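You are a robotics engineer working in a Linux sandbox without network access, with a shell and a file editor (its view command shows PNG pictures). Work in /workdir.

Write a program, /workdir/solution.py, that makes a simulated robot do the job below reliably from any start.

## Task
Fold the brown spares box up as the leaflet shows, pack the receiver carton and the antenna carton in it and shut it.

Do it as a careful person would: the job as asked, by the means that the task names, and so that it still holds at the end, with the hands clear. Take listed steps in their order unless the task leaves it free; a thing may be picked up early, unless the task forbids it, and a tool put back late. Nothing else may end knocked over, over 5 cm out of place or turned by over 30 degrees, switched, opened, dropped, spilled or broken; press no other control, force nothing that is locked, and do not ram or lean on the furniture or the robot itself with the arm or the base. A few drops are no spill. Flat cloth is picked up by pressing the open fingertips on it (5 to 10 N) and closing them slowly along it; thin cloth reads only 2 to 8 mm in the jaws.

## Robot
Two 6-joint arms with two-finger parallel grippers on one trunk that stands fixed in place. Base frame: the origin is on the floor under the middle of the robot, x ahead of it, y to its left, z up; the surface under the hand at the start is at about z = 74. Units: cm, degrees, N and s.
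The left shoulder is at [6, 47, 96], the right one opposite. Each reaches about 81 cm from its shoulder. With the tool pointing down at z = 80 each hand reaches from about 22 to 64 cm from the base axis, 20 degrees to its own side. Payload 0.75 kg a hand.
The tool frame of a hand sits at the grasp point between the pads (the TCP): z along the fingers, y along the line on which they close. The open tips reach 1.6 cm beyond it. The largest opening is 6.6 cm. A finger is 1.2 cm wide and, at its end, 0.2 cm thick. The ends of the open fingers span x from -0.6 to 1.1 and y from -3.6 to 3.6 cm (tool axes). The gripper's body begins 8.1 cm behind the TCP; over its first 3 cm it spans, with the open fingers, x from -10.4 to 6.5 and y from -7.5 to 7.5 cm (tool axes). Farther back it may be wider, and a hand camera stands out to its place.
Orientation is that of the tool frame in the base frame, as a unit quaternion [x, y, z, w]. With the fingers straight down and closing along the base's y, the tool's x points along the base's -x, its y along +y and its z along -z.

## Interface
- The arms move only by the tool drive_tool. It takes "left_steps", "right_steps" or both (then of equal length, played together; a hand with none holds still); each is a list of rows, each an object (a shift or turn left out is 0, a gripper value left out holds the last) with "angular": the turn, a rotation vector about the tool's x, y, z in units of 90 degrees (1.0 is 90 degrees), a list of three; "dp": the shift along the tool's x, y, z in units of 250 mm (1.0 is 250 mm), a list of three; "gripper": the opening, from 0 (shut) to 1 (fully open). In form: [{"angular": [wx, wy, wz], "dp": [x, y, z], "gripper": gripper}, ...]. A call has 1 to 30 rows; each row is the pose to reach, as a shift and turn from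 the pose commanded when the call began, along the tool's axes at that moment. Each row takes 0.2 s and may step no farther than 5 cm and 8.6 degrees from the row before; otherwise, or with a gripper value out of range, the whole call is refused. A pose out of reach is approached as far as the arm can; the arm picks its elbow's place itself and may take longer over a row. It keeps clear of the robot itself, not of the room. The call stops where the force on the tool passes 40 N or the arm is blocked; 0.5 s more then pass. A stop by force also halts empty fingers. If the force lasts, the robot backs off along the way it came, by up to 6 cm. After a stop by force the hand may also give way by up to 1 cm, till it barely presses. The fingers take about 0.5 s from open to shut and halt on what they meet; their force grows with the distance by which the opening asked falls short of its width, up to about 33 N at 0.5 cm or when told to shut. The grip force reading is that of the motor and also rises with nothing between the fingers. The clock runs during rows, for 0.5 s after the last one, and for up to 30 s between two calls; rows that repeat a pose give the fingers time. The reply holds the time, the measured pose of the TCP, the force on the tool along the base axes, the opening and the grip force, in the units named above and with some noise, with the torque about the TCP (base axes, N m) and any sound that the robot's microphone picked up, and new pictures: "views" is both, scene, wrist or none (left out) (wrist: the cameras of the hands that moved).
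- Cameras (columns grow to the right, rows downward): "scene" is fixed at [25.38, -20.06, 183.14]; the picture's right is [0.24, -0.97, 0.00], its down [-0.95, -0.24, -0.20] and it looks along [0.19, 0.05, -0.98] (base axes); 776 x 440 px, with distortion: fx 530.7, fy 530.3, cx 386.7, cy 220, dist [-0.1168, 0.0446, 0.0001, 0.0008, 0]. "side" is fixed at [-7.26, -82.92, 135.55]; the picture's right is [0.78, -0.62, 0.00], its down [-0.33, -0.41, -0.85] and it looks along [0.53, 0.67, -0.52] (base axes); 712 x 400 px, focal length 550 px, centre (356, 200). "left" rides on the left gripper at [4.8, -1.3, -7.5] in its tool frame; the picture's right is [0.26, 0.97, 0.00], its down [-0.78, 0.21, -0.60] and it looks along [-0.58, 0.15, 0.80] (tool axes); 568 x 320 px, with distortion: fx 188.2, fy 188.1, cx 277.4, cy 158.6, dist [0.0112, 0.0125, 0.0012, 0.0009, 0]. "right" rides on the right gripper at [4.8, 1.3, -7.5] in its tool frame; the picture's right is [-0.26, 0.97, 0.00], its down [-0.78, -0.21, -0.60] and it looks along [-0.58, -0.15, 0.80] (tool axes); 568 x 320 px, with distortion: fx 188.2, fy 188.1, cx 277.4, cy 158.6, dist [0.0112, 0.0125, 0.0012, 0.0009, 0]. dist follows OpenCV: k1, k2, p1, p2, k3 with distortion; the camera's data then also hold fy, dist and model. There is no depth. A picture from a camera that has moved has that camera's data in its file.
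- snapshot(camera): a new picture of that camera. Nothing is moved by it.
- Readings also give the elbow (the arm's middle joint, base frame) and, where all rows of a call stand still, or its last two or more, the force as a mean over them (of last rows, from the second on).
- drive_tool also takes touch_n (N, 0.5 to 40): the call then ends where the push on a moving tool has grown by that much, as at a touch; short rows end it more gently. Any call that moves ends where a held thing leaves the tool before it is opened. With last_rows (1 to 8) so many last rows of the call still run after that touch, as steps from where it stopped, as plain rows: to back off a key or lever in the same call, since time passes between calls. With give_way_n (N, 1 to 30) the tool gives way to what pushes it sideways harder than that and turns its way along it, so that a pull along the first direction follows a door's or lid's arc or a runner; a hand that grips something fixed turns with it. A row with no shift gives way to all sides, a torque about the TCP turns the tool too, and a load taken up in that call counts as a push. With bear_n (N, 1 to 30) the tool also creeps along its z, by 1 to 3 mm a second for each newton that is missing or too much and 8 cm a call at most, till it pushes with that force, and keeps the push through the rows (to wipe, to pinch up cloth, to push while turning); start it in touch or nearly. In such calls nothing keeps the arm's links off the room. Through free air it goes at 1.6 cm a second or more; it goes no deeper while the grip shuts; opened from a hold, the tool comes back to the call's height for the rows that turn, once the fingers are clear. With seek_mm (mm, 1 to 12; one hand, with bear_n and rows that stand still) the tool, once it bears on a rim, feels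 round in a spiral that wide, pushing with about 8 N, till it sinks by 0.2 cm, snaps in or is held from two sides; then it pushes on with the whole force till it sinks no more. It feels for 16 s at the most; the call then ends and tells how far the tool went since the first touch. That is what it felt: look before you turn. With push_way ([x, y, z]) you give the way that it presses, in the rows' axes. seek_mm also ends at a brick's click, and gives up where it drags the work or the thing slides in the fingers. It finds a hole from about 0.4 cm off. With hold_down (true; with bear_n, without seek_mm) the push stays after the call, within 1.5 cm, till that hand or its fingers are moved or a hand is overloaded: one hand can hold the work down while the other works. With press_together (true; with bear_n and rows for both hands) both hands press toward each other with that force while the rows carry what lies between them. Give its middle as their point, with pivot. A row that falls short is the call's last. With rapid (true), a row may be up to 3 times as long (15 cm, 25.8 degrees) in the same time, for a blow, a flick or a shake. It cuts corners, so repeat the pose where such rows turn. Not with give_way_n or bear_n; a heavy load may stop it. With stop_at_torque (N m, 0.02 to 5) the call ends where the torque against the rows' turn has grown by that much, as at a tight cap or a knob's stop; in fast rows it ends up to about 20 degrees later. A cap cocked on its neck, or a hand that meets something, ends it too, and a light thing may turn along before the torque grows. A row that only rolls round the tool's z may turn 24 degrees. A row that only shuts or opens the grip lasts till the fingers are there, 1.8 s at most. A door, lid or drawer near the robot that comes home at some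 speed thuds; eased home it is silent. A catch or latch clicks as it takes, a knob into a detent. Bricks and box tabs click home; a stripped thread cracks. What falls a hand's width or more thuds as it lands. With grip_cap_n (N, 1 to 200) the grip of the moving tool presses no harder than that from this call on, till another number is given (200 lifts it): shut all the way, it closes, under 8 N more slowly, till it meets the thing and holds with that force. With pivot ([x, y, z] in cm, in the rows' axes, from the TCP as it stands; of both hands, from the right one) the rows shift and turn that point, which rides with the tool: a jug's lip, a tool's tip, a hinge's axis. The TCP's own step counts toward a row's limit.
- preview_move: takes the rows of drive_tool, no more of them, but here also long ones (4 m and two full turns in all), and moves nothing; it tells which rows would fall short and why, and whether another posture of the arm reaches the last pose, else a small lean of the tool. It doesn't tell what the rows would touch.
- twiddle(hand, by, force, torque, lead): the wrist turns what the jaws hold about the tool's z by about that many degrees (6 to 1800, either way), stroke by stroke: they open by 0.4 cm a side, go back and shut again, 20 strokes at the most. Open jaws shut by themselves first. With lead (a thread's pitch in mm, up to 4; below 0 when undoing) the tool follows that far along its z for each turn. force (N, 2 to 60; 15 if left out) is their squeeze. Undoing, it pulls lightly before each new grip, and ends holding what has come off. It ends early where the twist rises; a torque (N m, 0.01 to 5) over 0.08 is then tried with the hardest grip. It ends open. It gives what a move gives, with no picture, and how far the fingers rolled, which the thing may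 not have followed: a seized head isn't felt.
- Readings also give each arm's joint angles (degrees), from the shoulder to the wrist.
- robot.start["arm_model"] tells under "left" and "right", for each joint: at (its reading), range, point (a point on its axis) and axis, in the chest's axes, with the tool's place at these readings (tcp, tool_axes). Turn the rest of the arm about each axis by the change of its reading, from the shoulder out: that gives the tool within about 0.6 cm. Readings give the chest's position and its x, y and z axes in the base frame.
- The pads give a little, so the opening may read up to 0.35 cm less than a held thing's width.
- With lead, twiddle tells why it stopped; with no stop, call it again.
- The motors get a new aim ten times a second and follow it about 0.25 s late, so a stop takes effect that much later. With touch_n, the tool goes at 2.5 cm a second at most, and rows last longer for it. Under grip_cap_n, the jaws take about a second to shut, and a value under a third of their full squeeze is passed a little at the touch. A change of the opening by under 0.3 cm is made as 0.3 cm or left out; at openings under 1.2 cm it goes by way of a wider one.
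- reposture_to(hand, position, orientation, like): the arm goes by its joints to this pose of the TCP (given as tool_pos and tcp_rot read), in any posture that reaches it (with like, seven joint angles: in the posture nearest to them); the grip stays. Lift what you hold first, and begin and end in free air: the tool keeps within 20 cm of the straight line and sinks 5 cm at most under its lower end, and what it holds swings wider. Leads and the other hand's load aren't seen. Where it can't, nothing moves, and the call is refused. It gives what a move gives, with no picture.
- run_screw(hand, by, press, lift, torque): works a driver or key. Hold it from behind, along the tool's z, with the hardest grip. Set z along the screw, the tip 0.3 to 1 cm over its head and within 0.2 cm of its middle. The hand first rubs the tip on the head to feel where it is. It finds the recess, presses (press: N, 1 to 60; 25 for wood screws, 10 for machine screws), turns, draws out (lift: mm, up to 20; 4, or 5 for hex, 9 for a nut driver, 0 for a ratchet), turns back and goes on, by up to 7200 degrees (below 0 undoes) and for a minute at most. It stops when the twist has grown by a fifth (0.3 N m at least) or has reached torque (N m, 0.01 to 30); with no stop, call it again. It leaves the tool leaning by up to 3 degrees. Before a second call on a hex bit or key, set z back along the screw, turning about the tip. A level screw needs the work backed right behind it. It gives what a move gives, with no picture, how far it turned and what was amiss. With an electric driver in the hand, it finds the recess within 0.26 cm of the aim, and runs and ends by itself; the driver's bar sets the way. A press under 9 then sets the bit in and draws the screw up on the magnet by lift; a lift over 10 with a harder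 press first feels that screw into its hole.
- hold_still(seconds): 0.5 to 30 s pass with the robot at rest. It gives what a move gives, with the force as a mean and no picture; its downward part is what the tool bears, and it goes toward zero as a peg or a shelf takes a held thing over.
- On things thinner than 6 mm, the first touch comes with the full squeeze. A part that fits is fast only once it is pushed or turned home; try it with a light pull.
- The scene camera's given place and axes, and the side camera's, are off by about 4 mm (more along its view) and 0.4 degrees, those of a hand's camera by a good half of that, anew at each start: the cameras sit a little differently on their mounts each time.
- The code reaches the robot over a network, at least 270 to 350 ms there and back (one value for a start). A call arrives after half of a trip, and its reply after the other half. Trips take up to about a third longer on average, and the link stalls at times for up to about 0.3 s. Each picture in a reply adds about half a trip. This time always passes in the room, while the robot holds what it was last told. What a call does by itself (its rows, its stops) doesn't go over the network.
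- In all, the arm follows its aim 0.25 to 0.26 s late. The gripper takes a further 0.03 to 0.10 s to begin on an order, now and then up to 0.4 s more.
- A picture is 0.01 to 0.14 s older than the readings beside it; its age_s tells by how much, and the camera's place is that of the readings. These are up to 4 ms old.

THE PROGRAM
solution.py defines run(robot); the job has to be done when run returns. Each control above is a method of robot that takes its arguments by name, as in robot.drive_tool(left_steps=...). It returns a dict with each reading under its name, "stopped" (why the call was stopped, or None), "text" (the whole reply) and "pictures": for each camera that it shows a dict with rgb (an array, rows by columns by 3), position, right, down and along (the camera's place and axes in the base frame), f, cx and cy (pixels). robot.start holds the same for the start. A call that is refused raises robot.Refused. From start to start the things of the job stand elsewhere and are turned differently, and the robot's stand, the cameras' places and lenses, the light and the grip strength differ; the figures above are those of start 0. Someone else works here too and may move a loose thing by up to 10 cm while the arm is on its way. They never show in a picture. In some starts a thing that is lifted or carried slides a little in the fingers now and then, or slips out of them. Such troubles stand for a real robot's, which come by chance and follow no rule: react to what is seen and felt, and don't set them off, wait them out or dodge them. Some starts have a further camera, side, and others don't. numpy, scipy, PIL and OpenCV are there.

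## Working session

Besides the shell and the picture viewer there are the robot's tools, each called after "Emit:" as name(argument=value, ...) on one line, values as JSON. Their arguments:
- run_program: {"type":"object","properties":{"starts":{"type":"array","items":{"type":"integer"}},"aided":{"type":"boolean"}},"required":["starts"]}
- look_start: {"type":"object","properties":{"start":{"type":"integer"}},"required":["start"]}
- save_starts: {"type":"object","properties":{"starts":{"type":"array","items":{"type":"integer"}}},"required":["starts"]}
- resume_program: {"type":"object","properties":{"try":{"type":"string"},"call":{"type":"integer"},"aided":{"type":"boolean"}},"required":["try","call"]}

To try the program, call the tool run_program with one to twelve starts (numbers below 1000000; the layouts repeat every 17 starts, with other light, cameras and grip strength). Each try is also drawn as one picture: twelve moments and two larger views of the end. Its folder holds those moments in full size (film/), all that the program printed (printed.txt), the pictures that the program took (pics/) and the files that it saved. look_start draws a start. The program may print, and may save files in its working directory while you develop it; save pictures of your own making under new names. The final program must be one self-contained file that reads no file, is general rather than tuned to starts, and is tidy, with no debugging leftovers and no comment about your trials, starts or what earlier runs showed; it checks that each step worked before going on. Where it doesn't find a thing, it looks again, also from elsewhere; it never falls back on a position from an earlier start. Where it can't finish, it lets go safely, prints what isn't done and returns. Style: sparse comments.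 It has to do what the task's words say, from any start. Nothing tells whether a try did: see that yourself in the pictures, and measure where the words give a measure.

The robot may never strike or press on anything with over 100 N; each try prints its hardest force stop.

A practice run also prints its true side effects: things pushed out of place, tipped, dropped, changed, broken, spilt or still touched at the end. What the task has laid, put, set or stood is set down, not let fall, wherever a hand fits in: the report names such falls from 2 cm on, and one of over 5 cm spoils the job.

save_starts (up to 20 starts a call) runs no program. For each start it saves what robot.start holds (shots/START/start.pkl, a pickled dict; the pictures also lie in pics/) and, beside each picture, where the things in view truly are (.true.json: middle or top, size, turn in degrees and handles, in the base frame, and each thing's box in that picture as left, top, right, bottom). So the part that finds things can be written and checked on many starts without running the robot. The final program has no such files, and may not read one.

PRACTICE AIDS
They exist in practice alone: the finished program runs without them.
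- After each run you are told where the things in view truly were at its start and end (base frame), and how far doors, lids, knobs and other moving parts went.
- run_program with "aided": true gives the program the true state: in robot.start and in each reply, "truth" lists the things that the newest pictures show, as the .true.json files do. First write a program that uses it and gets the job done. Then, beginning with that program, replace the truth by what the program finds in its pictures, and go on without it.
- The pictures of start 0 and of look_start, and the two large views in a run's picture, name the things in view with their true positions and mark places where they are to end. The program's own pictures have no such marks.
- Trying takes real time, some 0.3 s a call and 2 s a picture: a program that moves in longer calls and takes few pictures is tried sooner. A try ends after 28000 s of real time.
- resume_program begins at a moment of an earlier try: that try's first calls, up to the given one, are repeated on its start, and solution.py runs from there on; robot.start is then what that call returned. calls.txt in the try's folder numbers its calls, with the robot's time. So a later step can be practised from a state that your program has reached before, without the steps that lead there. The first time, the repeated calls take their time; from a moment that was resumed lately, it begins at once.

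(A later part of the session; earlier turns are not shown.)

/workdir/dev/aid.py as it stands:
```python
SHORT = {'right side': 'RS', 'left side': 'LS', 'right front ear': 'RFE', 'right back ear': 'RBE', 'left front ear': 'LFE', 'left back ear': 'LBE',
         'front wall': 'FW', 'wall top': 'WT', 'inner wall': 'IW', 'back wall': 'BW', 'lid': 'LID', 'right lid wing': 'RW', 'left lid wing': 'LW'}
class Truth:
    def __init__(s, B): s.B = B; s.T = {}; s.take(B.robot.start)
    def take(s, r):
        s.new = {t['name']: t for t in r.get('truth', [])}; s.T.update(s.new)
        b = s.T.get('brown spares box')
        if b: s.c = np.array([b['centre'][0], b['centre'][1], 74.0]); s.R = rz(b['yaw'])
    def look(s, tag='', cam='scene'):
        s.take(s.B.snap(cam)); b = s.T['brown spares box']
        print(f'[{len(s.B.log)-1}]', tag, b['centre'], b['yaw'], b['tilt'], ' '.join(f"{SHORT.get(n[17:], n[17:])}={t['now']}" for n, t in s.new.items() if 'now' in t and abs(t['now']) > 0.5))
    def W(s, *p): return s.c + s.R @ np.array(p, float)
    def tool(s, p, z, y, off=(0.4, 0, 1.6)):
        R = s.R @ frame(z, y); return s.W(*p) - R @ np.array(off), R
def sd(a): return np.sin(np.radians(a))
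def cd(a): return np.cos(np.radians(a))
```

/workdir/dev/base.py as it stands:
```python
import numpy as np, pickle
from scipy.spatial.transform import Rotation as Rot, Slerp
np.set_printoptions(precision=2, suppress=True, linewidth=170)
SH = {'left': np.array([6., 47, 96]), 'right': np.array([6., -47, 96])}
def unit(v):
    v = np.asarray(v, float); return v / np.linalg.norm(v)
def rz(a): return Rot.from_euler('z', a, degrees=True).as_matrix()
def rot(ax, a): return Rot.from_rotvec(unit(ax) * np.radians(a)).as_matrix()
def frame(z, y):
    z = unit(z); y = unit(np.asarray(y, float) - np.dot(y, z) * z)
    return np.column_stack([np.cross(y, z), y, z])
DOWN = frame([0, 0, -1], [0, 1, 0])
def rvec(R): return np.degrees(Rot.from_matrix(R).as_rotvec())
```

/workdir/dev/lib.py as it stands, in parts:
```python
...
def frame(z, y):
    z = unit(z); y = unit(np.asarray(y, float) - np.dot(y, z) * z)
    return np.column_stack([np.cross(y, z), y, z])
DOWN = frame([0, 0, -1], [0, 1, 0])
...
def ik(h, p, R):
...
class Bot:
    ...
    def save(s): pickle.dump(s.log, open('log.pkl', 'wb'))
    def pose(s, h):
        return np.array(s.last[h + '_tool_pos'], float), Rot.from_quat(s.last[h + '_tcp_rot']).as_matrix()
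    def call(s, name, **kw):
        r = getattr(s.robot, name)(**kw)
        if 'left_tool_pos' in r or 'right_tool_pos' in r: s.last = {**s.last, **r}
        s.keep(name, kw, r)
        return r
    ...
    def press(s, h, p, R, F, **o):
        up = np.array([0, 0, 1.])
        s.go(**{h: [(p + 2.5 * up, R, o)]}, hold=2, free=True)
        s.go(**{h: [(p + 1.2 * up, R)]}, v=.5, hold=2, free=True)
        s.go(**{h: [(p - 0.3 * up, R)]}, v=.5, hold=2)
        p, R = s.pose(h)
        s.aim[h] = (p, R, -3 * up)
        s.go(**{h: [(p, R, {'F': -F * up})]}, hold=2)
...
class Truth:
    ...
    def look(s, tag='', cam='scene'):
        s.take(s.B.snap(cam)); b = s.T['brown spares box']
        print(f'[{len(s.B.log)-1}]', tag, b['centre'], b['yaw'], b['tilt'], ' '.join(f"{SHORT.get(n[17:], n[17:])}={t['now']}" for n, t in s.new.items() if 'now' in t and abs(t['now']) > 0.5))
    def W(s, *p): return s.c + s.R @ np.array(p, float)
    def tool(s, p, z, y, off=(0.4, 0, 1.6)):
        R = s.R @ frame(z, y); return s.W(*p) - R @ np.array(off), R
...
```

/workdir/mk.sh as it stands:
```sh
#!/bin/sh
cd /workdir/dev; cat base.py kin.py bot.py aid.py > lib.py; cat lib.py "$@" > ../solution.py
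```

```bash
cd /workdir; head -20 runs/012_start11/printed.txt; cat > dev/fl.py <<'E'
import sys,glob; sys.path.insert(0,'/workdir/dev')
from lib import *
L=pickle.load(open(sorted(glob.glob('/workdir/runs/%s*/log.pkl'%sys.argv[1]))[0],'rb'))
h=sys.argv[2]; a,b=int(sys.argv[3]),int(sys.argv[4])
for i,(n,ar,r,cmd,aim) in enumerate(L):
    if not a<=i<=b or h+'_tool_pos' not in r or n=='snapshot': continue
    p=np.array(r[h+'_tool_pos']);R=Rot.from_quat(r[h+'_tcp_rot']).as_matrix()
    print(i,'p',p,'cmd-p',cmd[h][0]-p,'dq',np.round(ik(h,*cmd[h])-ik(h,p,R),1),'F',np.array(r[h+'_wrist_force']),'ask',np.round(aim[h][2]),'w',r[h+'_grip_width'],r[h+'_grasp_force'],(r['stopped'] or '')[:200])
E
python3 dev/fl.py 012 right 4 22; python3 dev/fl.py 011 right 12 28
```

```text
-1.5 [-0.45 -0.42 -0.45 -0.45 -0.44 -0.45  0.02] [14.38  0.24  0.1 ] [14.46  0.16  0.13] [7.86 0.2  0.26]
  STOP stopped in row 1 (right hand): the force on the tool passed its limit at 40 N (t
[18] squeeze [8.13 0.22 0.27] w=5.94 Fz=29.6 [39.5, -21.9, 74.1] 168.0 0 
[20]  roll 20 [ 8.07 -0.08  0.47] w=5.67 [39.5, -21.9, 74.1] 168.0 0 
[22]  roll 45 [ 7.9  -0.31  0.83] w=5.37 [39.5, -21.9, 74.1] 168.0 0 
[24]  back [ 8.04 -0.13  0.55] w=5.58 [39.5, -21.9, 74.1] 168.0 0 
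[27]  let go [7.95 0.2  0.28] [39.5, -21.9, 74.1] 168.0 0 
  STOP stopped in row 2 (right hand): the force on the tool passed its limit at 43 N (t
[31] squeeze [10.03  0.43  0.4 ] w=0.0 Fz=4.7 [37.7, -21.7, 74.1] 169.0 0 
[33]  roll 20 [ 8.13 -0.18  0.59] w=0.0 [37.7, -21.7, 74.1] 169.0 0 
[35]  roll 45 [ 7.9  -0.31  0.82] w=0.0 [37.7, -21.7, 74.2] 169.0 0 
[37]  back [ 8.05 -0.24  0.67] w=0.0 [37.7, -21.7, 74.1] 169.0 0 
  STOP stopped in row 2 (right hand): the force on the tool passed its limit at 46 N (t
[40]  let go [8.23 0.51 0.31] [37.7, -21.7, 74.2] 169.0 0 
  STOP stopped in row 1 (right hand): the force on the tool passed its limit at 42 N (t
  STOP stopped in row 8 (right hand): the force on the tool passed its limit at 40 N (t
  STOP stopped in row 8 (right hand): the force on the tool passed its limit at 40 N (t
[44] squeeze [9.22 0.42 0.4 ] w=0.0 Fz=2.4 [37.8, -21.6, 74.1] 169.0 0 RFE=1.0 RBE=0.8 FW=0.6
  STOP stopped in row 8 (right hand): the force on the tool passed its limit at 40 N (t
[46]  roll 10 [9.31 0.36 0.53] w=0.0 [37.8, -21.6, 74.1] 169.0 0 RFE=1.0 RBE=0.8 FW=0.6
4 p [ 28.69 -19.51  77.09] cmd-p [-0.03 -0.26 -0.36] dq [-0.1  0.5  0.3 -0.5 -0.4  0.4] F [-0.4 -2.3  2.4] ask [0. 0. 0.] w 6.6 0.1 
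5 p [ 28.7  -19.47  76.06] cmd-p [-0.05 -0.3  -0.82] dq [-0.1  1.1  0.5 -0.8 -1.5  0.9] F [-4.7 -5.2 17.9] ask [0. 0. 0.] w 6.6 0.1 
6 p [ 28.67 -19.48  76.06] cmd-p [-0.63 -1.12 -1.21] dq [-0.3  1.5  1.1  0.  -0.3 -0.2] F [-1.1 -2.9 16. ] ask [  0.   0. -12.] w 6.54 0.1 
7 p [ 28.68 -19.52  76.01] cmd-p [-0.59 -0.92 -0.87] dq [-0.1  0.8  1.3 -0.1 -0.6 -0.2] F [ 2.3  1.7 12.1] ask [  0.   0. -12.] w 6.54 0.0 
8 p [ 28.7  -19.53  76.  ] cmd-p [-0.34 -0.61 -0.99] dq [-0.2  1.3  0.6 -0.1 -0.8 -0.4] F [-3.  -4.9 15. ] ask [  0.   0. -12.] w 6.54 0.0 
9 p [ 28.72 -19.52  75.96] cmd-p [-0.31 -0.57 -0.97] dq [-0.2  1.4  0.4 -0.2 -0.6 -0.2] F [-2.9 -5.4 15.5] ask [  0.   0. -12.] w 6.57 0.0 
10 p [ 28.75 -19.49  75.91] cmd-p [-0.32 -0.6  -0.96] dq [-0.2  1.3  0.6  0.  -0.8 -0.5] F [-3.8 -6.  15.9] ask [  0.   0. -12.] w 6.57 0.0 
11 p [ 28.77 -19.48  75.87] cmd-p [-0.32 -0.61 -0.96] dq [-0.2  1.3  0.5 -0.3 -0.5 -0.2] F [-2.8 -5.1 14.8] ask [  0.   0. -12.] w 6.57 0.0 
12 p [ 28.76 -19.46  75.83] cmd-p [-0.28 -0.63 -0.96] dq [-0.3  1.3  0.6 -0.1 -0.7 -0.5] F [-3.4 -5.9 15.8] ask [  0.   0. -12.] w 6.57 0.1 
13 p [ 28.8  -19.45  75.79] cmd-p [-0.3  -0.64 -0.96] dq [-0.2  1.3  0.5 -0.2 -0.6 -0.2] F [-5.1 -5.8 15.7] ask [  0.   0. -12.] w 6.6 0.0 
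14 p [ 28.81 -19.47  75.79] cmd-p [-1.54 -1.78 -2.06] dq [ 0.2  2.5  2.  -0.1 -0.5  0.2] F [ 2.4 -1.6 29.7] ask [  0.   0. -26.] w 6.6 0.0 
15 p [ 28.75 -19.44  75.81] cmd-p [-1.48 -1.81 -2.08] dq [ 0.1  2.5  2.  -0.1 -0.6  0.1] F [-0.4  1.   1.8] ask [  0.   0. -26.] w 5.55 2.8 stopped in row 1 (right hand): the force on the tool passed its limit at 40 N (the readings are from after the stop); the commanded pose is now the measured one
16 p [ 28.85 -19.5   75.78] cmd-p [-0.87 -1.92 -2.07] dq [-0.7  2.8  1.4 -0.6 -0.3 -0.5] F [-3.2  1.7 31.9] ask [  0.   0. -26.] w 5.94 0.4 
17 p [ 28.84 -19.5   75.79] cmd-p [-1.13 -1.64 -1.89] dq [-0.2  2.4  1.5 -0.1 -0.3 -0.3] F [ 1.8  4.5 29.6] ask [  0.   0. -26.] w 5.94 0.6 
19 p [ 29.55 -19.34  76.88] cmd-p [-0.66 -1.22 -2.02] dq [-0.5  3.   0.5 -0.5 -0.3  0.1] F [-6.4 -4.2 30.8] ask [  0.   0. -26.] w 5.67 0.1 
21 p [ 31.06 -19.42  77.84] cmd-p [-0.46 -1.24 -2.63] dq [-0.5  3.2  0.6 -1.4 -1.9 -0.3] F [-6.6 -2.9 35. ] ask [  0.   0. -26.] w 5.37 0.1 
12 p [ 28.95 -19.12  75.81] cmd-p [-0.3  -0.73 -0.96] dq [-0.2  1.3  0.6 -0.4 -0.5  0.5] F [-4.1 -6.  17.1] ask [  0.   0. -12.] w 6.6 0.1 
13 p [ 29.   -19.12  75.8 ] cmd-p [-0.32 -0.72 -1.01] dq [-0.3  1.4  0.4 -0.2 -0.2  0.1] F [-5.6 -6.3 19.2] ask [  0.   0. -12.] w 6.57 0.1 
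14 p [ 29.06 -19.11  75.87] cmd-p [-0.35 -0.73 -1.13] dq [-0.3  1.6  0.5  0.  -0.4 -0.2] F [-7.9 -7.7 22.8] ask [  0.   0. -12.] w 6.51 0.1 
15 p [ 29.06 -19.1   75.87] cmd-p [-1.   -0.93 -1.61] dq [ 0.4  2.2  0.8 -0.2 -0.2  0.6] F [-3.6 -5.3 26.7] ask [  0.   0. -22.] w 6.54 0.1 
16 p [ 29.32 -19.12  75.87] cmd-p [-0.91 -1.09 -1.62] dq [-0.1  2.2  0.9  0.2 -0.2 -0.4] F [-4.5 -5.8 24.2] ask [  0.   0. -22.] w 5.94 11.3 
17 p [ 29.44 -19.06  76.17] cmd-p [-0.73 -1.13 -1.67] dq [-0.1  2.4  0.6 -0.6 -0.1  0.2] F [-5.2 -7.3 25.8] ask [  0.   0. -22.] w 5.94 10.9 
19 p [ 29.6  -19.    76.46] cmd-p [-0.66 -1.06 -1.73] dq [-0.2  2.5  0.4 -0.6 -0.1  0.1] F [-7.  -7.8 28.1] ask [  0.   0. -22.] w 5.91 12.1 
21 p [ 30.02 -18.94  77.02] cmd-p [-0.52 -1.1  -1.9 ] dq [-0.5  2.7  0.4 -0.6 -0.5 -0.1] F [-7.  -5.7 29.5] ask [  0.   0. -22.] w 5.85 11.3 
23 p [ 30.57 -18.94  77.49] cmd-p [-0.42 -1.13 -2.12] dq [-0.5  2.6  0.8 -0.9 -1.4  0. ] F [-8.9 -7.8 32.9] ask [  0.   0. -22.] w 5.79 11.5 
25 p [ 30.97 -18.94  77.81] cmd-p [-0.18 -1.2  -2.32] dq [-0.6  2.4  0.9 -1.5 -2.4  0.3] F [-10.7  -8.   32.5] ask [  0.   0. -22.] w 5.4 11.1 
27 p [ 30.71 -18.88  78.18] cmd-p [ 0.08 -1.26 -2.69] dq [-0.7  2.7  0.9 -1.8 -3.3  0.2] F [-0.5 -0.1  5.2] ask [  0.   0. -22.] w 6.45 0.1 
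28 p [ 29.03 -18.79  83.62] cmd-p [0.17 0.12 0.76] dq [ 0.  -0.8 -0.5 -0.3  1.   0.3] F [ 1.1 -1.  -4.8] ask [0. 0. 0.] w 6.6 0.0 
```

```bash
cd /workdir; cat dev/util.py; cat > dev/t.py <<'E'
import sys,glob; sys.path.insert(0,'/workdir/dev')
from lib import *
from util import *
L=pickle.load(open('/workdir/runs/011_start11/log.pkl','rb'))
for i in (0,18,29,43):
    n,a,r,cmd,aim=L[i]
    print(i,n,r['cams'])
    for t in r['truth'][:30]:
        if 'size' in t and 'centre' in t: print('   ',t)
E
python3 dev/t.py
```

```text
import json,glob,pickle,numpy as np,cv2
from PIL import Image
np.set_printoptions(precision=2, suppress=True, linewidth=170)
def loadpic(path):
    c=json.load(open(path.replace('.png','.json')))
    c={k:(np.array(v) if isinstance(v,list) else v) for k,v in c.items()}
    c['rgb']=np.array(Image.open(path).convert('RGB')); return c
def proj(c,P):
    P=np.asarray(P,float)-c['position']; z=P@c['along']; x=P@c['right']/z; y=P@c['down']/z
    d=c.get('dist')
    if d is not None:
        r=x*x+y*y; k=1+d[0]*r+d[1]*r*r+d[4]*r**3
        x,y=x*k+2*d[2]*x*y+d[3]*(r+2*x*x), y*k+d[2]*(r+2*y*y)+2*d[3]*x*y
    return np.stack([c['cx']+c['f']*x,c['cy']+c.get('fy',c['f'])*y],-1)
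def truth(i):
    T={}
    for f in glob.glob(f'/workdir/shots/{i}/pics/*.true.json'):
        for t in json.load(open(f))['things']: T[t['name']]=t
    return T
def rz(a):
    a=np.radians(a);return np.array([[np.cos(a),-np.sin(a),0],[np.sin(a),np.cos(a),0],[0,0,1]])
0 start {'scene': {'position': array([ 46.66, -25.62, 216.47]), 'right': array([0.77, 0.63, 0.  ]), 'down': array([ 0.63, -0.76, -0.16]), 'along': array([-0.1 ,  0.12, -0.99]), 'f': 466.0, 'cx': 386.7, 'cy': 220.0, 'fy': 465.6, 'dist': array([-0.12,  0.04,  0.  ,  0.  ,  0.  ]), 'model': 'radial', 'age_s': 0.101}, 'right': {'position': array([ 28.24, -11.05, 112.79]), 'right': array([ 0.25,  0.97, -0.02]), 'down': array([ 0.78, -0.19,  0.59]), 'along': array([ 0.57, -0.16, -0.81]), 'f': 188.2, 'cx': 277.4, 'cy': 158.6, 'fy': 188.1, 'dist': array([0.01, 0.01, 0.  , 0.  , 0.  ]), 'model': 'radial', 'age_s': 0.03}, 'left': {'position': array([ 34.19,  13.65, 104.01]), 'right': array([-0.25,  0.97,  0.02]), 'down': array([0.79, 0.19, 0.59]), 'along': array([ 0.56,  0.17, -0.81]), 'f': 188.2, 'cx': 277.4, 'cy': 158.6, 'fy': 188.1, 'dist': array([0.01, 0.01, 0.  , 0.  , 0.  ]), 'model': 'radial', 'age_s': 0.03}, 'side': {'position': array([ -7.75, -75.86, 146.84]), 'right': array([ 0.83, -0.55,  0.  ]), 'down': array([-0.38, -0.57, -0.73]), 'along': array([ 0.4 ,  0.61, -0.68]), 'f': 429.7, 'cx': 356.0, 'cy': 200.0, 'age_s': 0.064}}
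    {'name': 'brown spares box', 'centre': [39.7, -22.0, 74.1], 'size': [16.3, 17.3, 0.3], 'yaw': 168.0, 'tilt': 0, 'foot_top_z': [74.0, 74.3]}
    {'name': 'receiver carton', 'centre': [33.0, 17.8, 74.8], 'size': [9.2, 5.2, 1.6], 'yaw': 72.0, 'tilt': 0, 'foot_top_z': [74.0, 75.6]}
    {'name': 'antenna carton', 'centre': [43.0, 18.7, 74.8], 'size': [12.0, 4.2, 1.6], 'yaw': -116.0, 'tilt': 0, 'foot_top_z': [74.0, 75.6]}
    {'name': 'grey cell spacer', 'centre': [49.0, 38.5, 75.0], 'size': [14.2, 5.3, 2.0], 'yaw': -90.0, 'tilt': 0, 'foot_top_z': [74.0, 75.9]}
    {'name': 'blue pack lid', 'centre': [57.7, 38.5, 75.7], 'size': [14.2, 5.3, 3.4], 'yaw': -90.0, 'tilt': 0, 'foot_top_z': [74.0, 77.3]}
    {'name': 'box leaflet', 'centre': [66.7, -6.4, 87.3], 'size': [42.0, 19.3, 26.5], 'yaw': -97.0, 'tilt': 0, 'foot_top_z': [74.0, 100.5]}
18 snapshot {'right': {'position': array([ 27.79, -23.65,  83.76]), 'right': array([-0.89,  0.45,  0.09]), 'down': array([0.42, 0.7 , 0.58]), 'along': array([ 0.2 ,  0.55, -0.81]), 'f': 188.2, 'cx': 277.4, 'cy': 158.6, 'fy': 188.1, 'dist': array([0.01, 0.01, 0.  , 0.  , 0.  ]), 'model': 'radial', 'age_s': 0.016}}
    {'name': 'brown spares box', 'centre': [39.7, -21.9, 74.1], 'size': [16.3, 17.3, 0.3], 'yaw': 168.0, 'tilt': 0, 'foot_top_z': [74.0, 74.3]}
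    {'name': 'receiver carton', 'centre': [33.0, 17.8, 74.8], 'size': [9.2, 5.2, 1.6], 'yaw': 72.0, 'tilt': 0, 'foot_top_z': [74.0, 75.6]}
    {'name': 'antenna carton', 'centre': [43.0, 18.7, 74.8], 'size': [12.0, 4.2, 1.6], 'yaw': -116.0, 'tilt': 0, 'foot_top_z': [74.0, 75.6]}
29 snapshot {'right': {'position': array([ 26.69, -23.29,  91.2 ]), 'right': array([-0.9 ,  0.44, -0.  ]), 'down': array([0.35, 0.71, 0.6 ]), 'along': array([ 0.27,  0.54, -0.8 ]), 'f': 188.2, 'cx': 277.4, 'cy': 158.6, 'fy': 188.1, 'dist': array([0.01, 0.01, 0.  , 0.  , 0.  ]), 'model': 'radial', 'age_s': 0.044}}
    {'name': 'brown spares box', 'centre': [40.0, -21.8, 74.1], 'size': [16.3, 17.3, 0.3], 'yaw': 168.0, 'tilt': 0, 'foot_top_z': [74.0, 74.3]}
    {'name': 'receiver carton', 'centre': [33.0, 17.8, 74.8], 'size': [9.2, 5.2, 1.6], 'yaw': 72.0, 'tilt': 0, 'foot_top_z': [74.0, 75.6]}
    {'name': 'antenna carton', 'centre': [43.0, 18.7, 74.8], 'size': [12.0, 4.2, 1.6], 'yaw': -116.0, 'tilt': 0, 'foot_top_z': [74.0, 75.6]}
43 snapshot {'right': {'position': array([ 48.08, -27.96,  83.57]), 'right': array([-0.89,  0.45, -0.04]), 'down': array([0.34, 0.72, 0.6 ]), 'along': array([ 0.3 ,  0.52, -0.8 ]), 'f': 188.2, 'cx': 277.4, 'cy': 158.6, 'fy': 188.1, 'dist': array([0.01, 0.01, 0.  , 0.  , 0.  ]), 'model': 'radial', 'age_s': 0.025}}
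    {'name': 'brown spares box', 'centre': [40.0, -21.8, 74.1], 'size': [16.3, 17.3, 0.3], 'yaw': 168.0, 'tilt': 0, 'foot_top_z': [74.0, 74.3]}
    {'name': 'receiver carton', 'centre': [33.0, 17.8, 74.8], 'size': [9.2, 5.2, 1.6], 'yaw': 72.0, 'tilt': 0, 'foot_top_z': [74.0, 75.6]}
    {'name': 'antenna carton', 'centre': [43.0, 18.7, 74.8], 'size': [12.0, 4.2, 1.6], 'yaw': -116.0, 'tilt': 0, 'foot_top_z': [74.0, 75.6]}
    {'name': 'box leaflet', 'centre': [66.8, -6.4, 87.3], 'size': [42.0, 19.3, 26.5], 'yaw': -97.0, 'tilt': 0, 'foot_top_z': [74.0, 100.5]}
```

```bash
cd /workdir
cat > dev/e4.py <<'E'
def sd(a): return np.sin(np.radians(a))
def cd(a): return np.cos(np.radians(a))
def run(robot):
    B = Bot(robot); T = Truth(B); h = 'right'
    wd = lambda: B.last[h + '_grip_width']
    def tip(k):
        p, R = B.pose(h); return T.R.T @ (p + R @ [0.4, k * wd() / 2, 1.6] - T.c)
    def go(*way, **kw):
        r = B.go(**{h: list(way)}, **kw)
        if r['stopped']: raise RuntimeError('stop')
    def span(u):
        ori = lambda f: T.R @ frame([u * sd(f), 0, -cd(f)], [1, 0, 0])
        at = lambda P, f, k, w=None, **o: (T.W(*P) - ori(f) @ [0.4, k * (w or wd()) / 2, 1.6], ori(f), o)
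        go(at((u * 14.7, 4, 10), -7, u, 6.1, g=6.1 / 6.6), free=True, hold=2)
        B.press(h, *at((u * 14.7, 4, 0), -7, u)[:2], 2)
        P = tip(u) - [1.3 * u, 0, 0]
        go(at(P, -7, u, F=T.R @ [-3 * u, 0, -2], n=4), hold=1)
        P = tip(u); N = (0, 0, -12); tq = []
        for f in np.arange(-6, 8, 0.75):
            go(at(P, f, u, F=N), hold=1)
            tq.append(u * (T.R.T @ B.last[h + '_ft_torque'])[1])
            if tq[-1] > np.median(tq) + 0.45: break
        T.look(f'{f} {np.array(tq)} {P} {tip(u)} {tip(-u)}', h)
        N = (0, 0, -18)
        go(at(tip(-u), f, -u, F=N), hold=1)
        for S, top in ((15, 45), (15, 45), (20, 30)):
            P = tip(-u)
            go(at(P, f, -u, 5.95, F=N, g=5.5 / 6.6), grip_cap_n=S)
            for i in range(12):
                if B.last[h + '_grasp_force'] > 0.6 * S or wd() < 0.5: break
                w = max(wd() - 0.7, 0); go(at(P, f, -u, w + 0.2, F=N, g=w / 6.6))
            go(at(P, f, -u, F=N, g=0), hold=1)
            T.look(f'squeeze {tip(-u)} w={wd()} F={B.last[h + "_wrist_force"]} {B.last[h + "_grasp_force"]}', h)
            for a in np.arange(7.5, top + 1, 7.5):
                P[2] = tip(-u)[2]
                go(at(P, f + a, -u, F=N), w=3)
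                if a % 15 == 0: T.look(f' roll {a} {tip(-u)} w={wd()} F={B.last[h + "_wrist_force"]}', h)
            for b in (10, 20):
                P[2] = tip(-u)[2]; go(at(P, f + a - b, -u, F=(0, 0, -8)), w=3)
            T.look(f' back {tip(-u)} w={wd()}', h)
            P = tip(-u) + [-0.2 * u, 0, 0.8]
            go(at(P, f + a - 20, -u, 6.6, g=1, n=4), hold=1)
            f = 3; P = np.array([7.7 * u, 4, 1.5])
            go(at(P, f, -u), w=4, hold=2, free=True); T.look(f' let go {tip(-u)}', h)
            go(at(P - [0, 0, 1.5], f, -u), v=.5, hold=1)
            go(at(tip(-u), f, -u, F=N), hold=1)
        go(at(P, 0, -u), at(P + [0, 0, 10], 0, -u)); T.look('up', h)
    try:
        B.go(left=[([30, 30, 100], DOWN)], right=[([30, -10, 95], DOWN)], free=True, hold=2)
        span(1)
        span(-1)
        B.call('hold_still', seconds=30); T.look('later')
    finally:
        B.save()
E
./mk.sh e4.py
```

```text
(no output)
```

Emit:
run_program(starts=[11], aided=true)

```text
start 11: the program crashed; ended at 156 s after 103 calls; force stops 0; side effects: none; picture: runs/013_start11/film.png
truly, at the start (base frame, cm): brown spares box middle [39.7, -22.0, 74.1], turned 168.0 degrees; receiver carton middle [33.0, 17.8, 74.8], turned 72.0 degrees; brown spares box inside top [39.7, -22.1, 74.3], turned 168.0 degrees; antenna carton middle [43.0, 18.7, 74.8], turned -116.0 degrees; brown spares box inner wall middle [43.3, -4.5, 74.1], turned to -0.0 degrees (shut 90.0, open 0.0); brown spares box right front ear middle [31.2, -8.7, 74.1], turned to -0.0 degrees (shut 90.0, open 0.0); brown spares box wall top middle [42.7, -7.5, 74.1], turned to -0.0 degrees (shut 90.0, open 0.0); brown spares box right side middle [28.9, -19.7, 74.1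], turned to -0.0 degrees (shut 90.0, open 0.0); brown spares box front wall middle [42.0, -10.7, 74.1], turned to -0.0 degrees (shut 90.0, open 0.0); grey cell spacer middle [49.0, 38.5, 75.0], turned -90.0 degrees; brown spares box left front ear middle [52.7, -13.1, 74.1], turned to -0.0 degrees (shut 90.0, open 0.0); brown spares box right back ear middle [26.7, -30.8, 74.1], turned to 0.0 degrees (shut 90.0, open 0.0); blue pack lid middle [57.7, 38.5, 75.7], turned -90.0 degrees; box leaflet middle [66.7, -6.4, 87.3], turned -97.0 degrees; brown spares box left side middle [50.5, -24.2, 74.1], turned to -0.0 degrees (shut 90.0, open 0.0); brown spares box back wall middle [37.4, -33.2, 74.1], turned to -0.0 degrees (shut 90.0, open 0.0)
truly, at the end (base frame, cm): brown spares box middle [40.0, -21.9, 74.1], turned 176.0 degrees; receiver carton middle [33.0, 17.8, 74.8], turned 72.0 degrees; brown spares box inside top [40.0, -22.0, 74.3], turned 176.0 degrees; antenna carton middle [43.0, 18.7, 74.8], turned -116.0 degrees; brown spares box left side middle [50.9, -22.7, 75.0], turned to 18.0 degrees (shut 90.0, open 0.0); brown spares box left back ear middle [50.0, -33.9, 75.0], turned to 0.1 degrees (shut 90.0, open 0.0); brown spares box back wall middle [39.2, -33.4, 74.1], turned to -0.0 degrees (shut 90.0, open 0.0); brown spares box left front ear middle [51.7, -11.5, 75.0], turned to 0.4 degrees (shut 90.0, open 0.0); brown spares box front wall middle [40.9, -10.4, 74.2], turned to 0.2 degrees (shut 90.0, open 0.0); brown spares box right side middle [30.4, -21.1, 76.6], turned to 58.3 degrees (shut 90.0, open 0.0); brown spares box left lid wing middle [48.2, -45.4, 74.2], turned to 0.4 degrees (shut 90.0, open 0.0); brown spares box wall top middle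 [41.2, -7.2, 74.2], turned to -0.1 degrees (shut 90.0, open 0.0); brown spares box right back ear middle [29.6, -32.4, 76.6], turned to 0.1 degrees (shut 90.0, open 0.0); brown spares box lid middle [38.3, -44.3, 74.1], turned to -0.0 degrees (shut 90.0, open 0.0); brown spares box inner wall middle [41.4, -4.1, 74.2], turned to -0.1 degrees (shut 90.0, open 0.0); brown spares box right front ear middle [31.3, -9.9, 76.6], turned to 0.0 degrees (shut 90.0, open 0.0)
truly, parts that move: brown spares box inner wall turns from 90 (shut) to 0 (open) degrees: -0 at the start, -0.1 to -0 on the way, -0.1 at the end; brown spares box right front ear turns from 90 (shut) to 0 (open) degrees: -0 at the start, -0 to -0 on the way, 0 at the end; brown spares box wall top turns from 90 (shut) to 0 (open) degrees: -0 at the start, -0.1 to -0 on the way, -0.1 at the end; brown spares box right side turns from 90 (shut) to 0 (open) degrees: -0 at the start, -0 to 109.1 on the way, 58.3 at the end; brown spares box front wall turns from 90 (shut) to 0 (open) degrees: -0 at the start, -0 to 0.5 on the way, 0.2 at the end; brown spares box left front ear turns from 90 (shut) to 0 (open) degrees: -0 at the start, -0 to 0.5 on the way, 0.4 at the end; brown spares box right back ear turns from 90 (shut) to 0 (open) degrees: 0 at the start, 0 to 0.1 on the way, 0.1 at the end; brown spares box left side turns from 90 (shut) to 0 (open) degrees: -0 at the start, -0 to 43.4 on the way, 18 at the end
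.7, 23.1] [40.5, -22.1, 74.1] 168.0 0 RS=45.0
[31]  back [8.71 3.22 1.11] w=4.23 [41.1, -21.8, 74.1] 170.0 0 RS=25.5
[34]  let go [7.7  3.62 1.6 ] [41.1, -21.8, 74.1] 170.0 0 RS=20.0
[40] squeeze [7.87 3.69 0.27] w=5.61 F=[-0.6, 1.0, 19.1] 13.8 [41.0, -21.8, 74.1] 170.0 0 RS=20.3
[43]  roll 15.0 [7.81 3.41 0.46] w=5.52 F=[-6.8, -3.6, 22.5] [41.0, -21.7, 74.1] 170.0 0 RS=36.1
[46]  roll 30.0 [8.09 3.41 0.68] w=5.1 F=[-8.5, -5.2, 24.9] [41.0, -21.7, 74.1] 170.0 0 RS=51.0
[49]  roll 45.0 [7.97 3.35 0.88] w=5.01 F=[-7.7, -5.0, 25.0] [41.0, -21.7, 74.1] 170.0 0 RS=66.4
[52]  back [8.45 3.48 1.4 ] w=4.08 [41.3, -21.7, 74.1] 171.0 0 RS=50.3
[55]  let go [7.65 3.91 1.51] [41.3, -21.7, 74.1] 171.0 0 RS=33.1
[62] squeeze [8.36 3.98 0.31] w=4.44 F=[-0.5, 0.9, 17.3] 20.3 [41.1, -21.5, 74.1] 171.0 0 RS=34.9
[65]  roll 15.0 [8.12 3.85 0.51] w=4.35 F=[-8.4, -4.9, 24.4] [41.2, -21.5, 74.1] 171.0 0 RS=51.7
[68]  roll 30.0 [8.19 3.74 1.11] w=3.66 F=[-3.3, -2.4, 25.3] [41.2, -21.5, 74.1] 171.0 0 RS=74.4
[71]  back [8.24 4.35 0.78] w=0.21 [40.8, -21.7, 74.1] 172.0 0 RS=101.2 LS=0.7
[74]  let go [7.72 3.94 1.5 ] [41.7, -21.6, 74.1] 173.0 0 RS=58.5 LS=0.7
[78] up [41.6, -21.7, 74.2] 174.0 0 RS=58.5 LS=0.7
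[89] -3.75 [-0.42 -0.32  0.11  0.51] [-13.69   3.84   0.02] [-13.77   3.87   0.02] [-7.69  3.92  0.42] [41.5, -21.7, 74.1] 174.0 0 RS=58.5
[93] squeeze [-7.81  3.93  0.41] w=5.94 F=[1.5, 0.7, 21.1] 12.0 [41.5, -21.7, 74.1] 174.0 0 LS=0.6 RS=58.5
[96]  roll 15.0 [-7.86  4.13  0.3 ] w=5.88 F=[7.3, 2.5, 14.7] [41.5, -21.7, 74.1] 174.0 0 LS=16.4 RS=58.5
[99]  roll 30.0 [-8.24  4.54  0.29] w=5.43 F=[8.6, 2.7, 11.4] [41.2, -21.7, 74.1] 174.0 0 LS=29.7 RS=58.4
[102]  roll 45.0 [-8.45  4.62  0.57] w=5.34 F=[8.0, 2.1, 14.4] [40.6, -21.7, 74.1] 174.0 0 LS=43.4 RS=58.3
  STOP stopped in row 4 (right hand): the held thing left the tool; the commanded pose 
Traceback (most recent call last):
  File "solution.py", line 188, in run
    span(-1)
    ~~~~^^^^
  File "solution.py", line 176, in span
    P[2] = tip(-u)[2]; go(at(P, f + a - b, -u, F=(0, 0, -8)), w=3)
                       ~~^^^^^^^^^^^^^^^^^^^^^^^^^^^^^^^^^^^^^^^^^
  File "solution.py", line 147, in go
    if r['stopped']: raise RuntimeError('stop')
                     ^^^^^^^^^^^^^^^^^^^^^^^^^^
RuntimeError: stop
```

```bash
cd /workdir
sed -n 74,86p runs/013_start11/calls.txt | cut -c1-200; head -30 runs/013_start11/printed.txt | cut -c1-220
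```

```text
74 107.5 s snapshot
75 109.6 s drive_tool
76 111.6 s drive_tool
77 114.3 s drive_tool
78 114.6 s snapshot
79 117.6 s drive_tool
80 119.4 s drive_tool
81 121.3 s drive_tool
82 123.1 s drive_tool
83 124.5 s drive_tool
84 126.3 s drive_tool
85 127.9 s drive_tool
86 129.1 s drive_tool
[15] -1.5 [-0.17 -0.21 -0.18 -0.2  -0.25 -0.21  0.35] [12.94  3.56  0.3 ] [13.07  3.52  0.1 ] [6.98 3.56 0.23] [40.4, -22.1, 74.1] 168.0 0 
[19] squeeze [7.76 3.6  0.21] w=5.94 F=[-2.6, -2.0, 24.1] 12.6 [40.4, -22.1, 74.1] 168.0 0 
[22]  roll 15.0 [7.88 3.3  0.41] w=5.88 F=[-6.9, -4.8, 23.5] [40.4, -22.1, 74.1] 168.0 0 RS=15.4
[25]  roll 30.0 [8.21 3.08 0.64] w=5.46 F=[-4.4, -2.8, 20.4] [40.4, -22.1, 74.1] 168.0 0 RS=30.2
[28]  roll 45.0 [8.08 2.98 0.83] w=5.43 F=[-8.2, -4.7, 23.1] [40.5, -22.1, 74.1] 168.0 0 RS=45.0
[31]  back [8.71 3.22 1.11] w=4.23 [41.1, -21.8, 74.1] 170.0 0 RS=25.5
[34]  let go [7.7  3.62 1.6 ] [41.1, -21.8, 74.1] 170.0 0 RS=20.0
[40] squeeze [7.87 3.69 0.27] w=5.61 F=[-0.6, 1.0, 19.1] 13.8 [41.0, -21.8, 74.1] 170.0 0 RS=20.3
[43]  roll 15.0 [7.81 3.41 0.46] w=5.52 F=[-6.8, -3.6, 22.5] [41.0, -21.7, 74.1] 170.0 0 RS=36.1
[46]  roll 30.0 [8.09 3.41 0.68] w=5.1 F=[-8.5, -5.2, 24.9] [41.0, -21.7, 74.1] 170.0 0 RS=51.0
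[49]  roll 45.0 [7.97 3.35 0.88] w=5.01 F=[-7.7, -5.0, 25.0] [41.0, -21.7, 74.1] 170.0 0 RS=66.4
[52]  back [8.45 3.48 1.4 ] w=4.08 [41.3, -21.7, 74.1] 171.0 0 RS=50.3
[55]  let go [7.65 3.91 1.51] [41.3, -21.7, 74.1] 171.0 0 RS=33.1
[62] squeeze [8.36 3.98 0.31] w=4.44 F=[-0.5, 0.9, 17.3] 20.3 [41.1, -21.5, 74.1] 171.0 0 RS=34.9
[65]  roll 15.0 [8.12 3.85 0.51] w=4.35 F=[-8.4, -4.9, 24.4] [41.2, -21.5, 74.1] 171.0 0 RS=51.7
[68]  roll 30.0 [8.19 3.74 1.11] w=3.66 F=[-3.3, -2.4, 25.3] [41.2, -21.5, 74.1] 171.0 0 RS=74.4
[71]  back [8.24 4.35 0.78] w=0.21 [40.8, -21.7, 74.1] 172.0 0 RS=101.2 LS=0.7
[74]  let go [7.72 3.94 1.5 ] [41.7, -21.6, 74.1] 173.0 0 RS=58.5 LS=0.7
[78] up [41.6, -21.7, 74.2] 174.0 0 RS=58.5 LS=0.7
[89] -3.75 [-0.42 -0.32  0.11  0.51] [-13.69   3.84   0.02] [-13.77   3.87   0.02] [-7.69  3.92  0.42] [41.5, -21.7, 74.1] 174.0 0 RS=58.5
[93] squeeze [-7.81  3.93  0.41] w=5.94 F=[1.5, 0.7, 21.1] 12.0 [41.5, -21.7, 74.1] 174.0 0 LS=0.6 RS=58.5
[96]  roll 15.0 [-7.86  4.13  0.3 ] w=5.88 F=[7.3, 2.5, 14.7] [41.5, -21.7, 74.1] 174.0 0 LS=16.4 RS=58.5
[99]  roll 30.0 [-8.24  4.54  0.29] w=5.43 F=[8.6, 2.7, 11.4] [41.2, -21.7, 74.1] 174.0 0 LS=29.7 RS=58.4
[102]  roll 45.0 [-8.45  4.62  0.57] w=5.34 F=[8.0, 2.1, 14.4] [40.6, -21.7, 74.1] 174.0 0 LS=43.4 RS=58.3
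  STOP stopped in row 4 (right hand): the held thing left the tool; the commanded pose 
Traceback (most recent call last):
```

View /workdir/runs/013_start11/film.png

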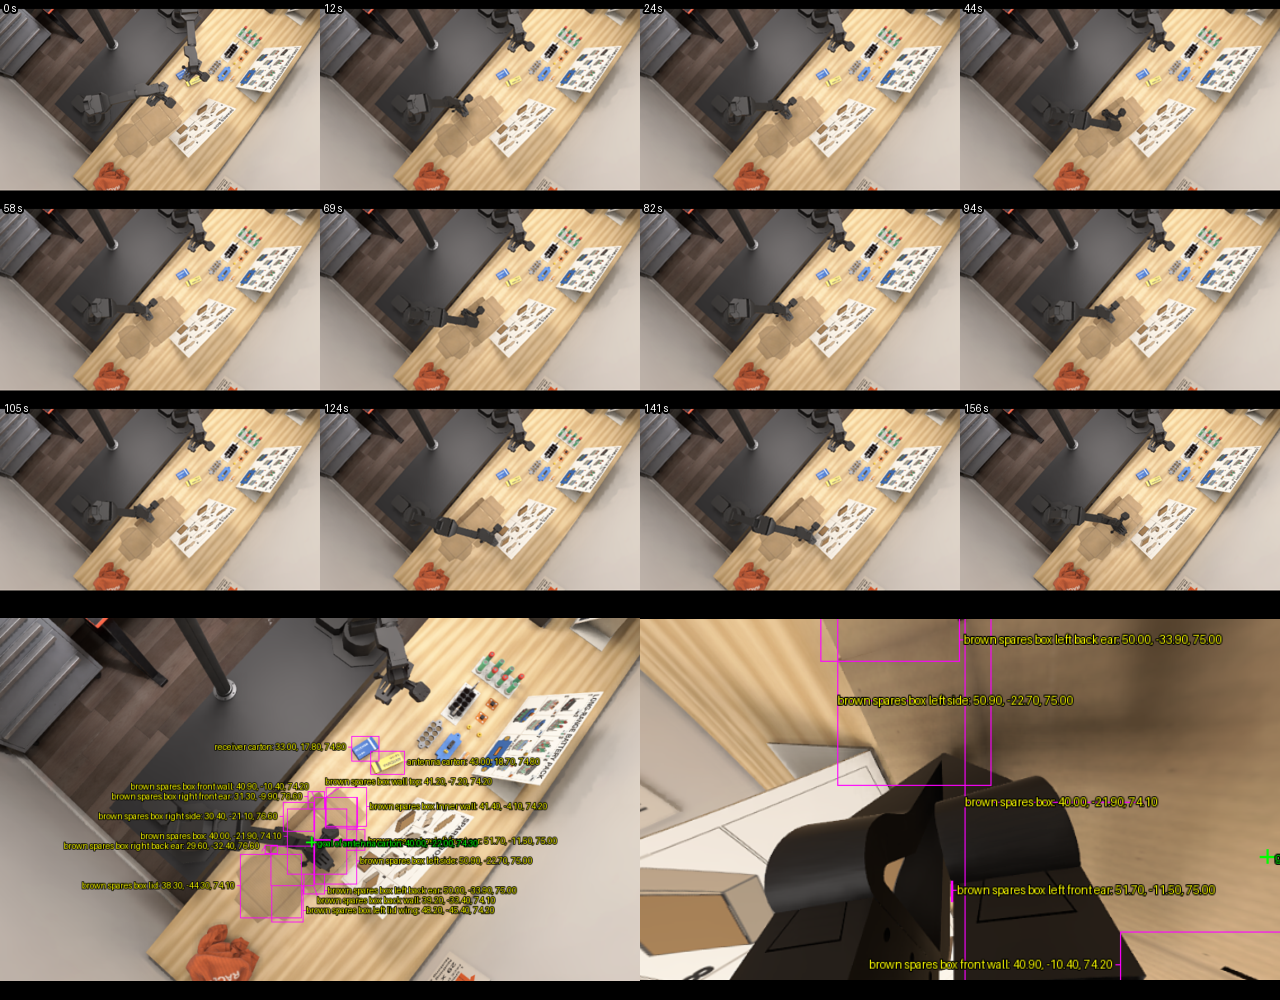

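```bash
cd /workdir; cat > dev/e5.py <<'E'
def sd(a): return np.sin(np.radians(a))
def cd(a): return np.cos(np.radians(a))
def run(robot):
    B = Bot(robot); T = Truth(B); h = 'right'; u = 1
    wd = lambda: B.last[h + '_grip_width']
    def tip(k):
        p, R = B.pose(h); return T.R.T @ (p + R @ [0.4, k * wd() / 2, 1.6] - T.c)
    def go(*way, **kw): return B.go(**{h: list(way)}, **kw)
    ori = lambda f: T.R @ frame([u * sd(f), 0, -cd(f)], [1, 0, 0])
    at = lambda P, f, k, w=None, **o: (T.W(*P) - ori(f) @ [0.4, k * (wd() if w is None else w) / 2, 1.6], ori(f), o)
    tq = lambda: f"M={T.R.T @ B.last[h + '_ft_torque']} F={T.R.T @ B.last[h + '_wrist_force']} w={wd()} {B.last[h + '_grasp_force']}"
    try:
        go(at((7.6, 0, 9), 0, -1, 5, g=5 / 6.6), free=True, hold=2)
        B.press(h, *at((7.6, 0, 0.3), 0, -1)[:2], 10)
        P = tip(-1); N = (0, 0, -10)
        for w in (3.5, 3, 2.5, 2, 1.5, 1, 0):
            go(at(P, 0, -1, w, F=N, g=w / 6.6), hold=2, grip_cap_n=200); T.look(tq(), h)
        for f in (15, 30, 45, 30, 15, 0, -15, 0, 15, 30, 45):
            go(at((8.15 - 0.7 * sd(f), P[1], 0.4 + 0.7 * cd(f)), f, 0, F=(0, 0, -4)), w=4, hold=2); T.look(f'{f} {tq()}', h)
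        B.call('hold_still', seconds=30)
        go(at((8.15, P[1], 1), -10, 0), w=4); go(at((8.15, P[1], 1), -10, 0, g=.6), hold=2); go(at((8.5, P[1], 9), -10, 0)); T.look('rest', h)
        B.go(left=[T.tool((-3, -11, 12), [0, sd(45), -cd(45)], [1, 0, 0])], free=True, hold=2)
        B.press('left', *T.tool((-3, -11, 0.3), [0, sd(45), -cd(45)], [1, 0, 0]), 18); T.look('held', h)
        arc = lambda a, r=4.4: (8.15 + r * cd(a) + .15 * sd(a), -1, 0.15 + r * sd(a) - .15 * cd(a))
        go(at((11, -1, 8), 0, 1, 3, g=3 / 6.6), at((11, -1, 4.5), 0, 1, 3), free=True, hold=2)
        for a in (90, 105, 120, 135, 150, 160, 170, 178, 178, 178):
            go(at(arc(a), 0, 1), v=1, hold=2, free=True); T.look(f'{a} {tip(1)} {tq()}', h)
        for a in (150, 120, 90): go(at(arc(a), 0, 1), v=1, hold=1, free=True)
        go(at((11, -1, 8), 0, 1)); T.look('rest', h)
    finally:
        B.save()
E
./mk.sh e5.py
```

```text
(no output)
```

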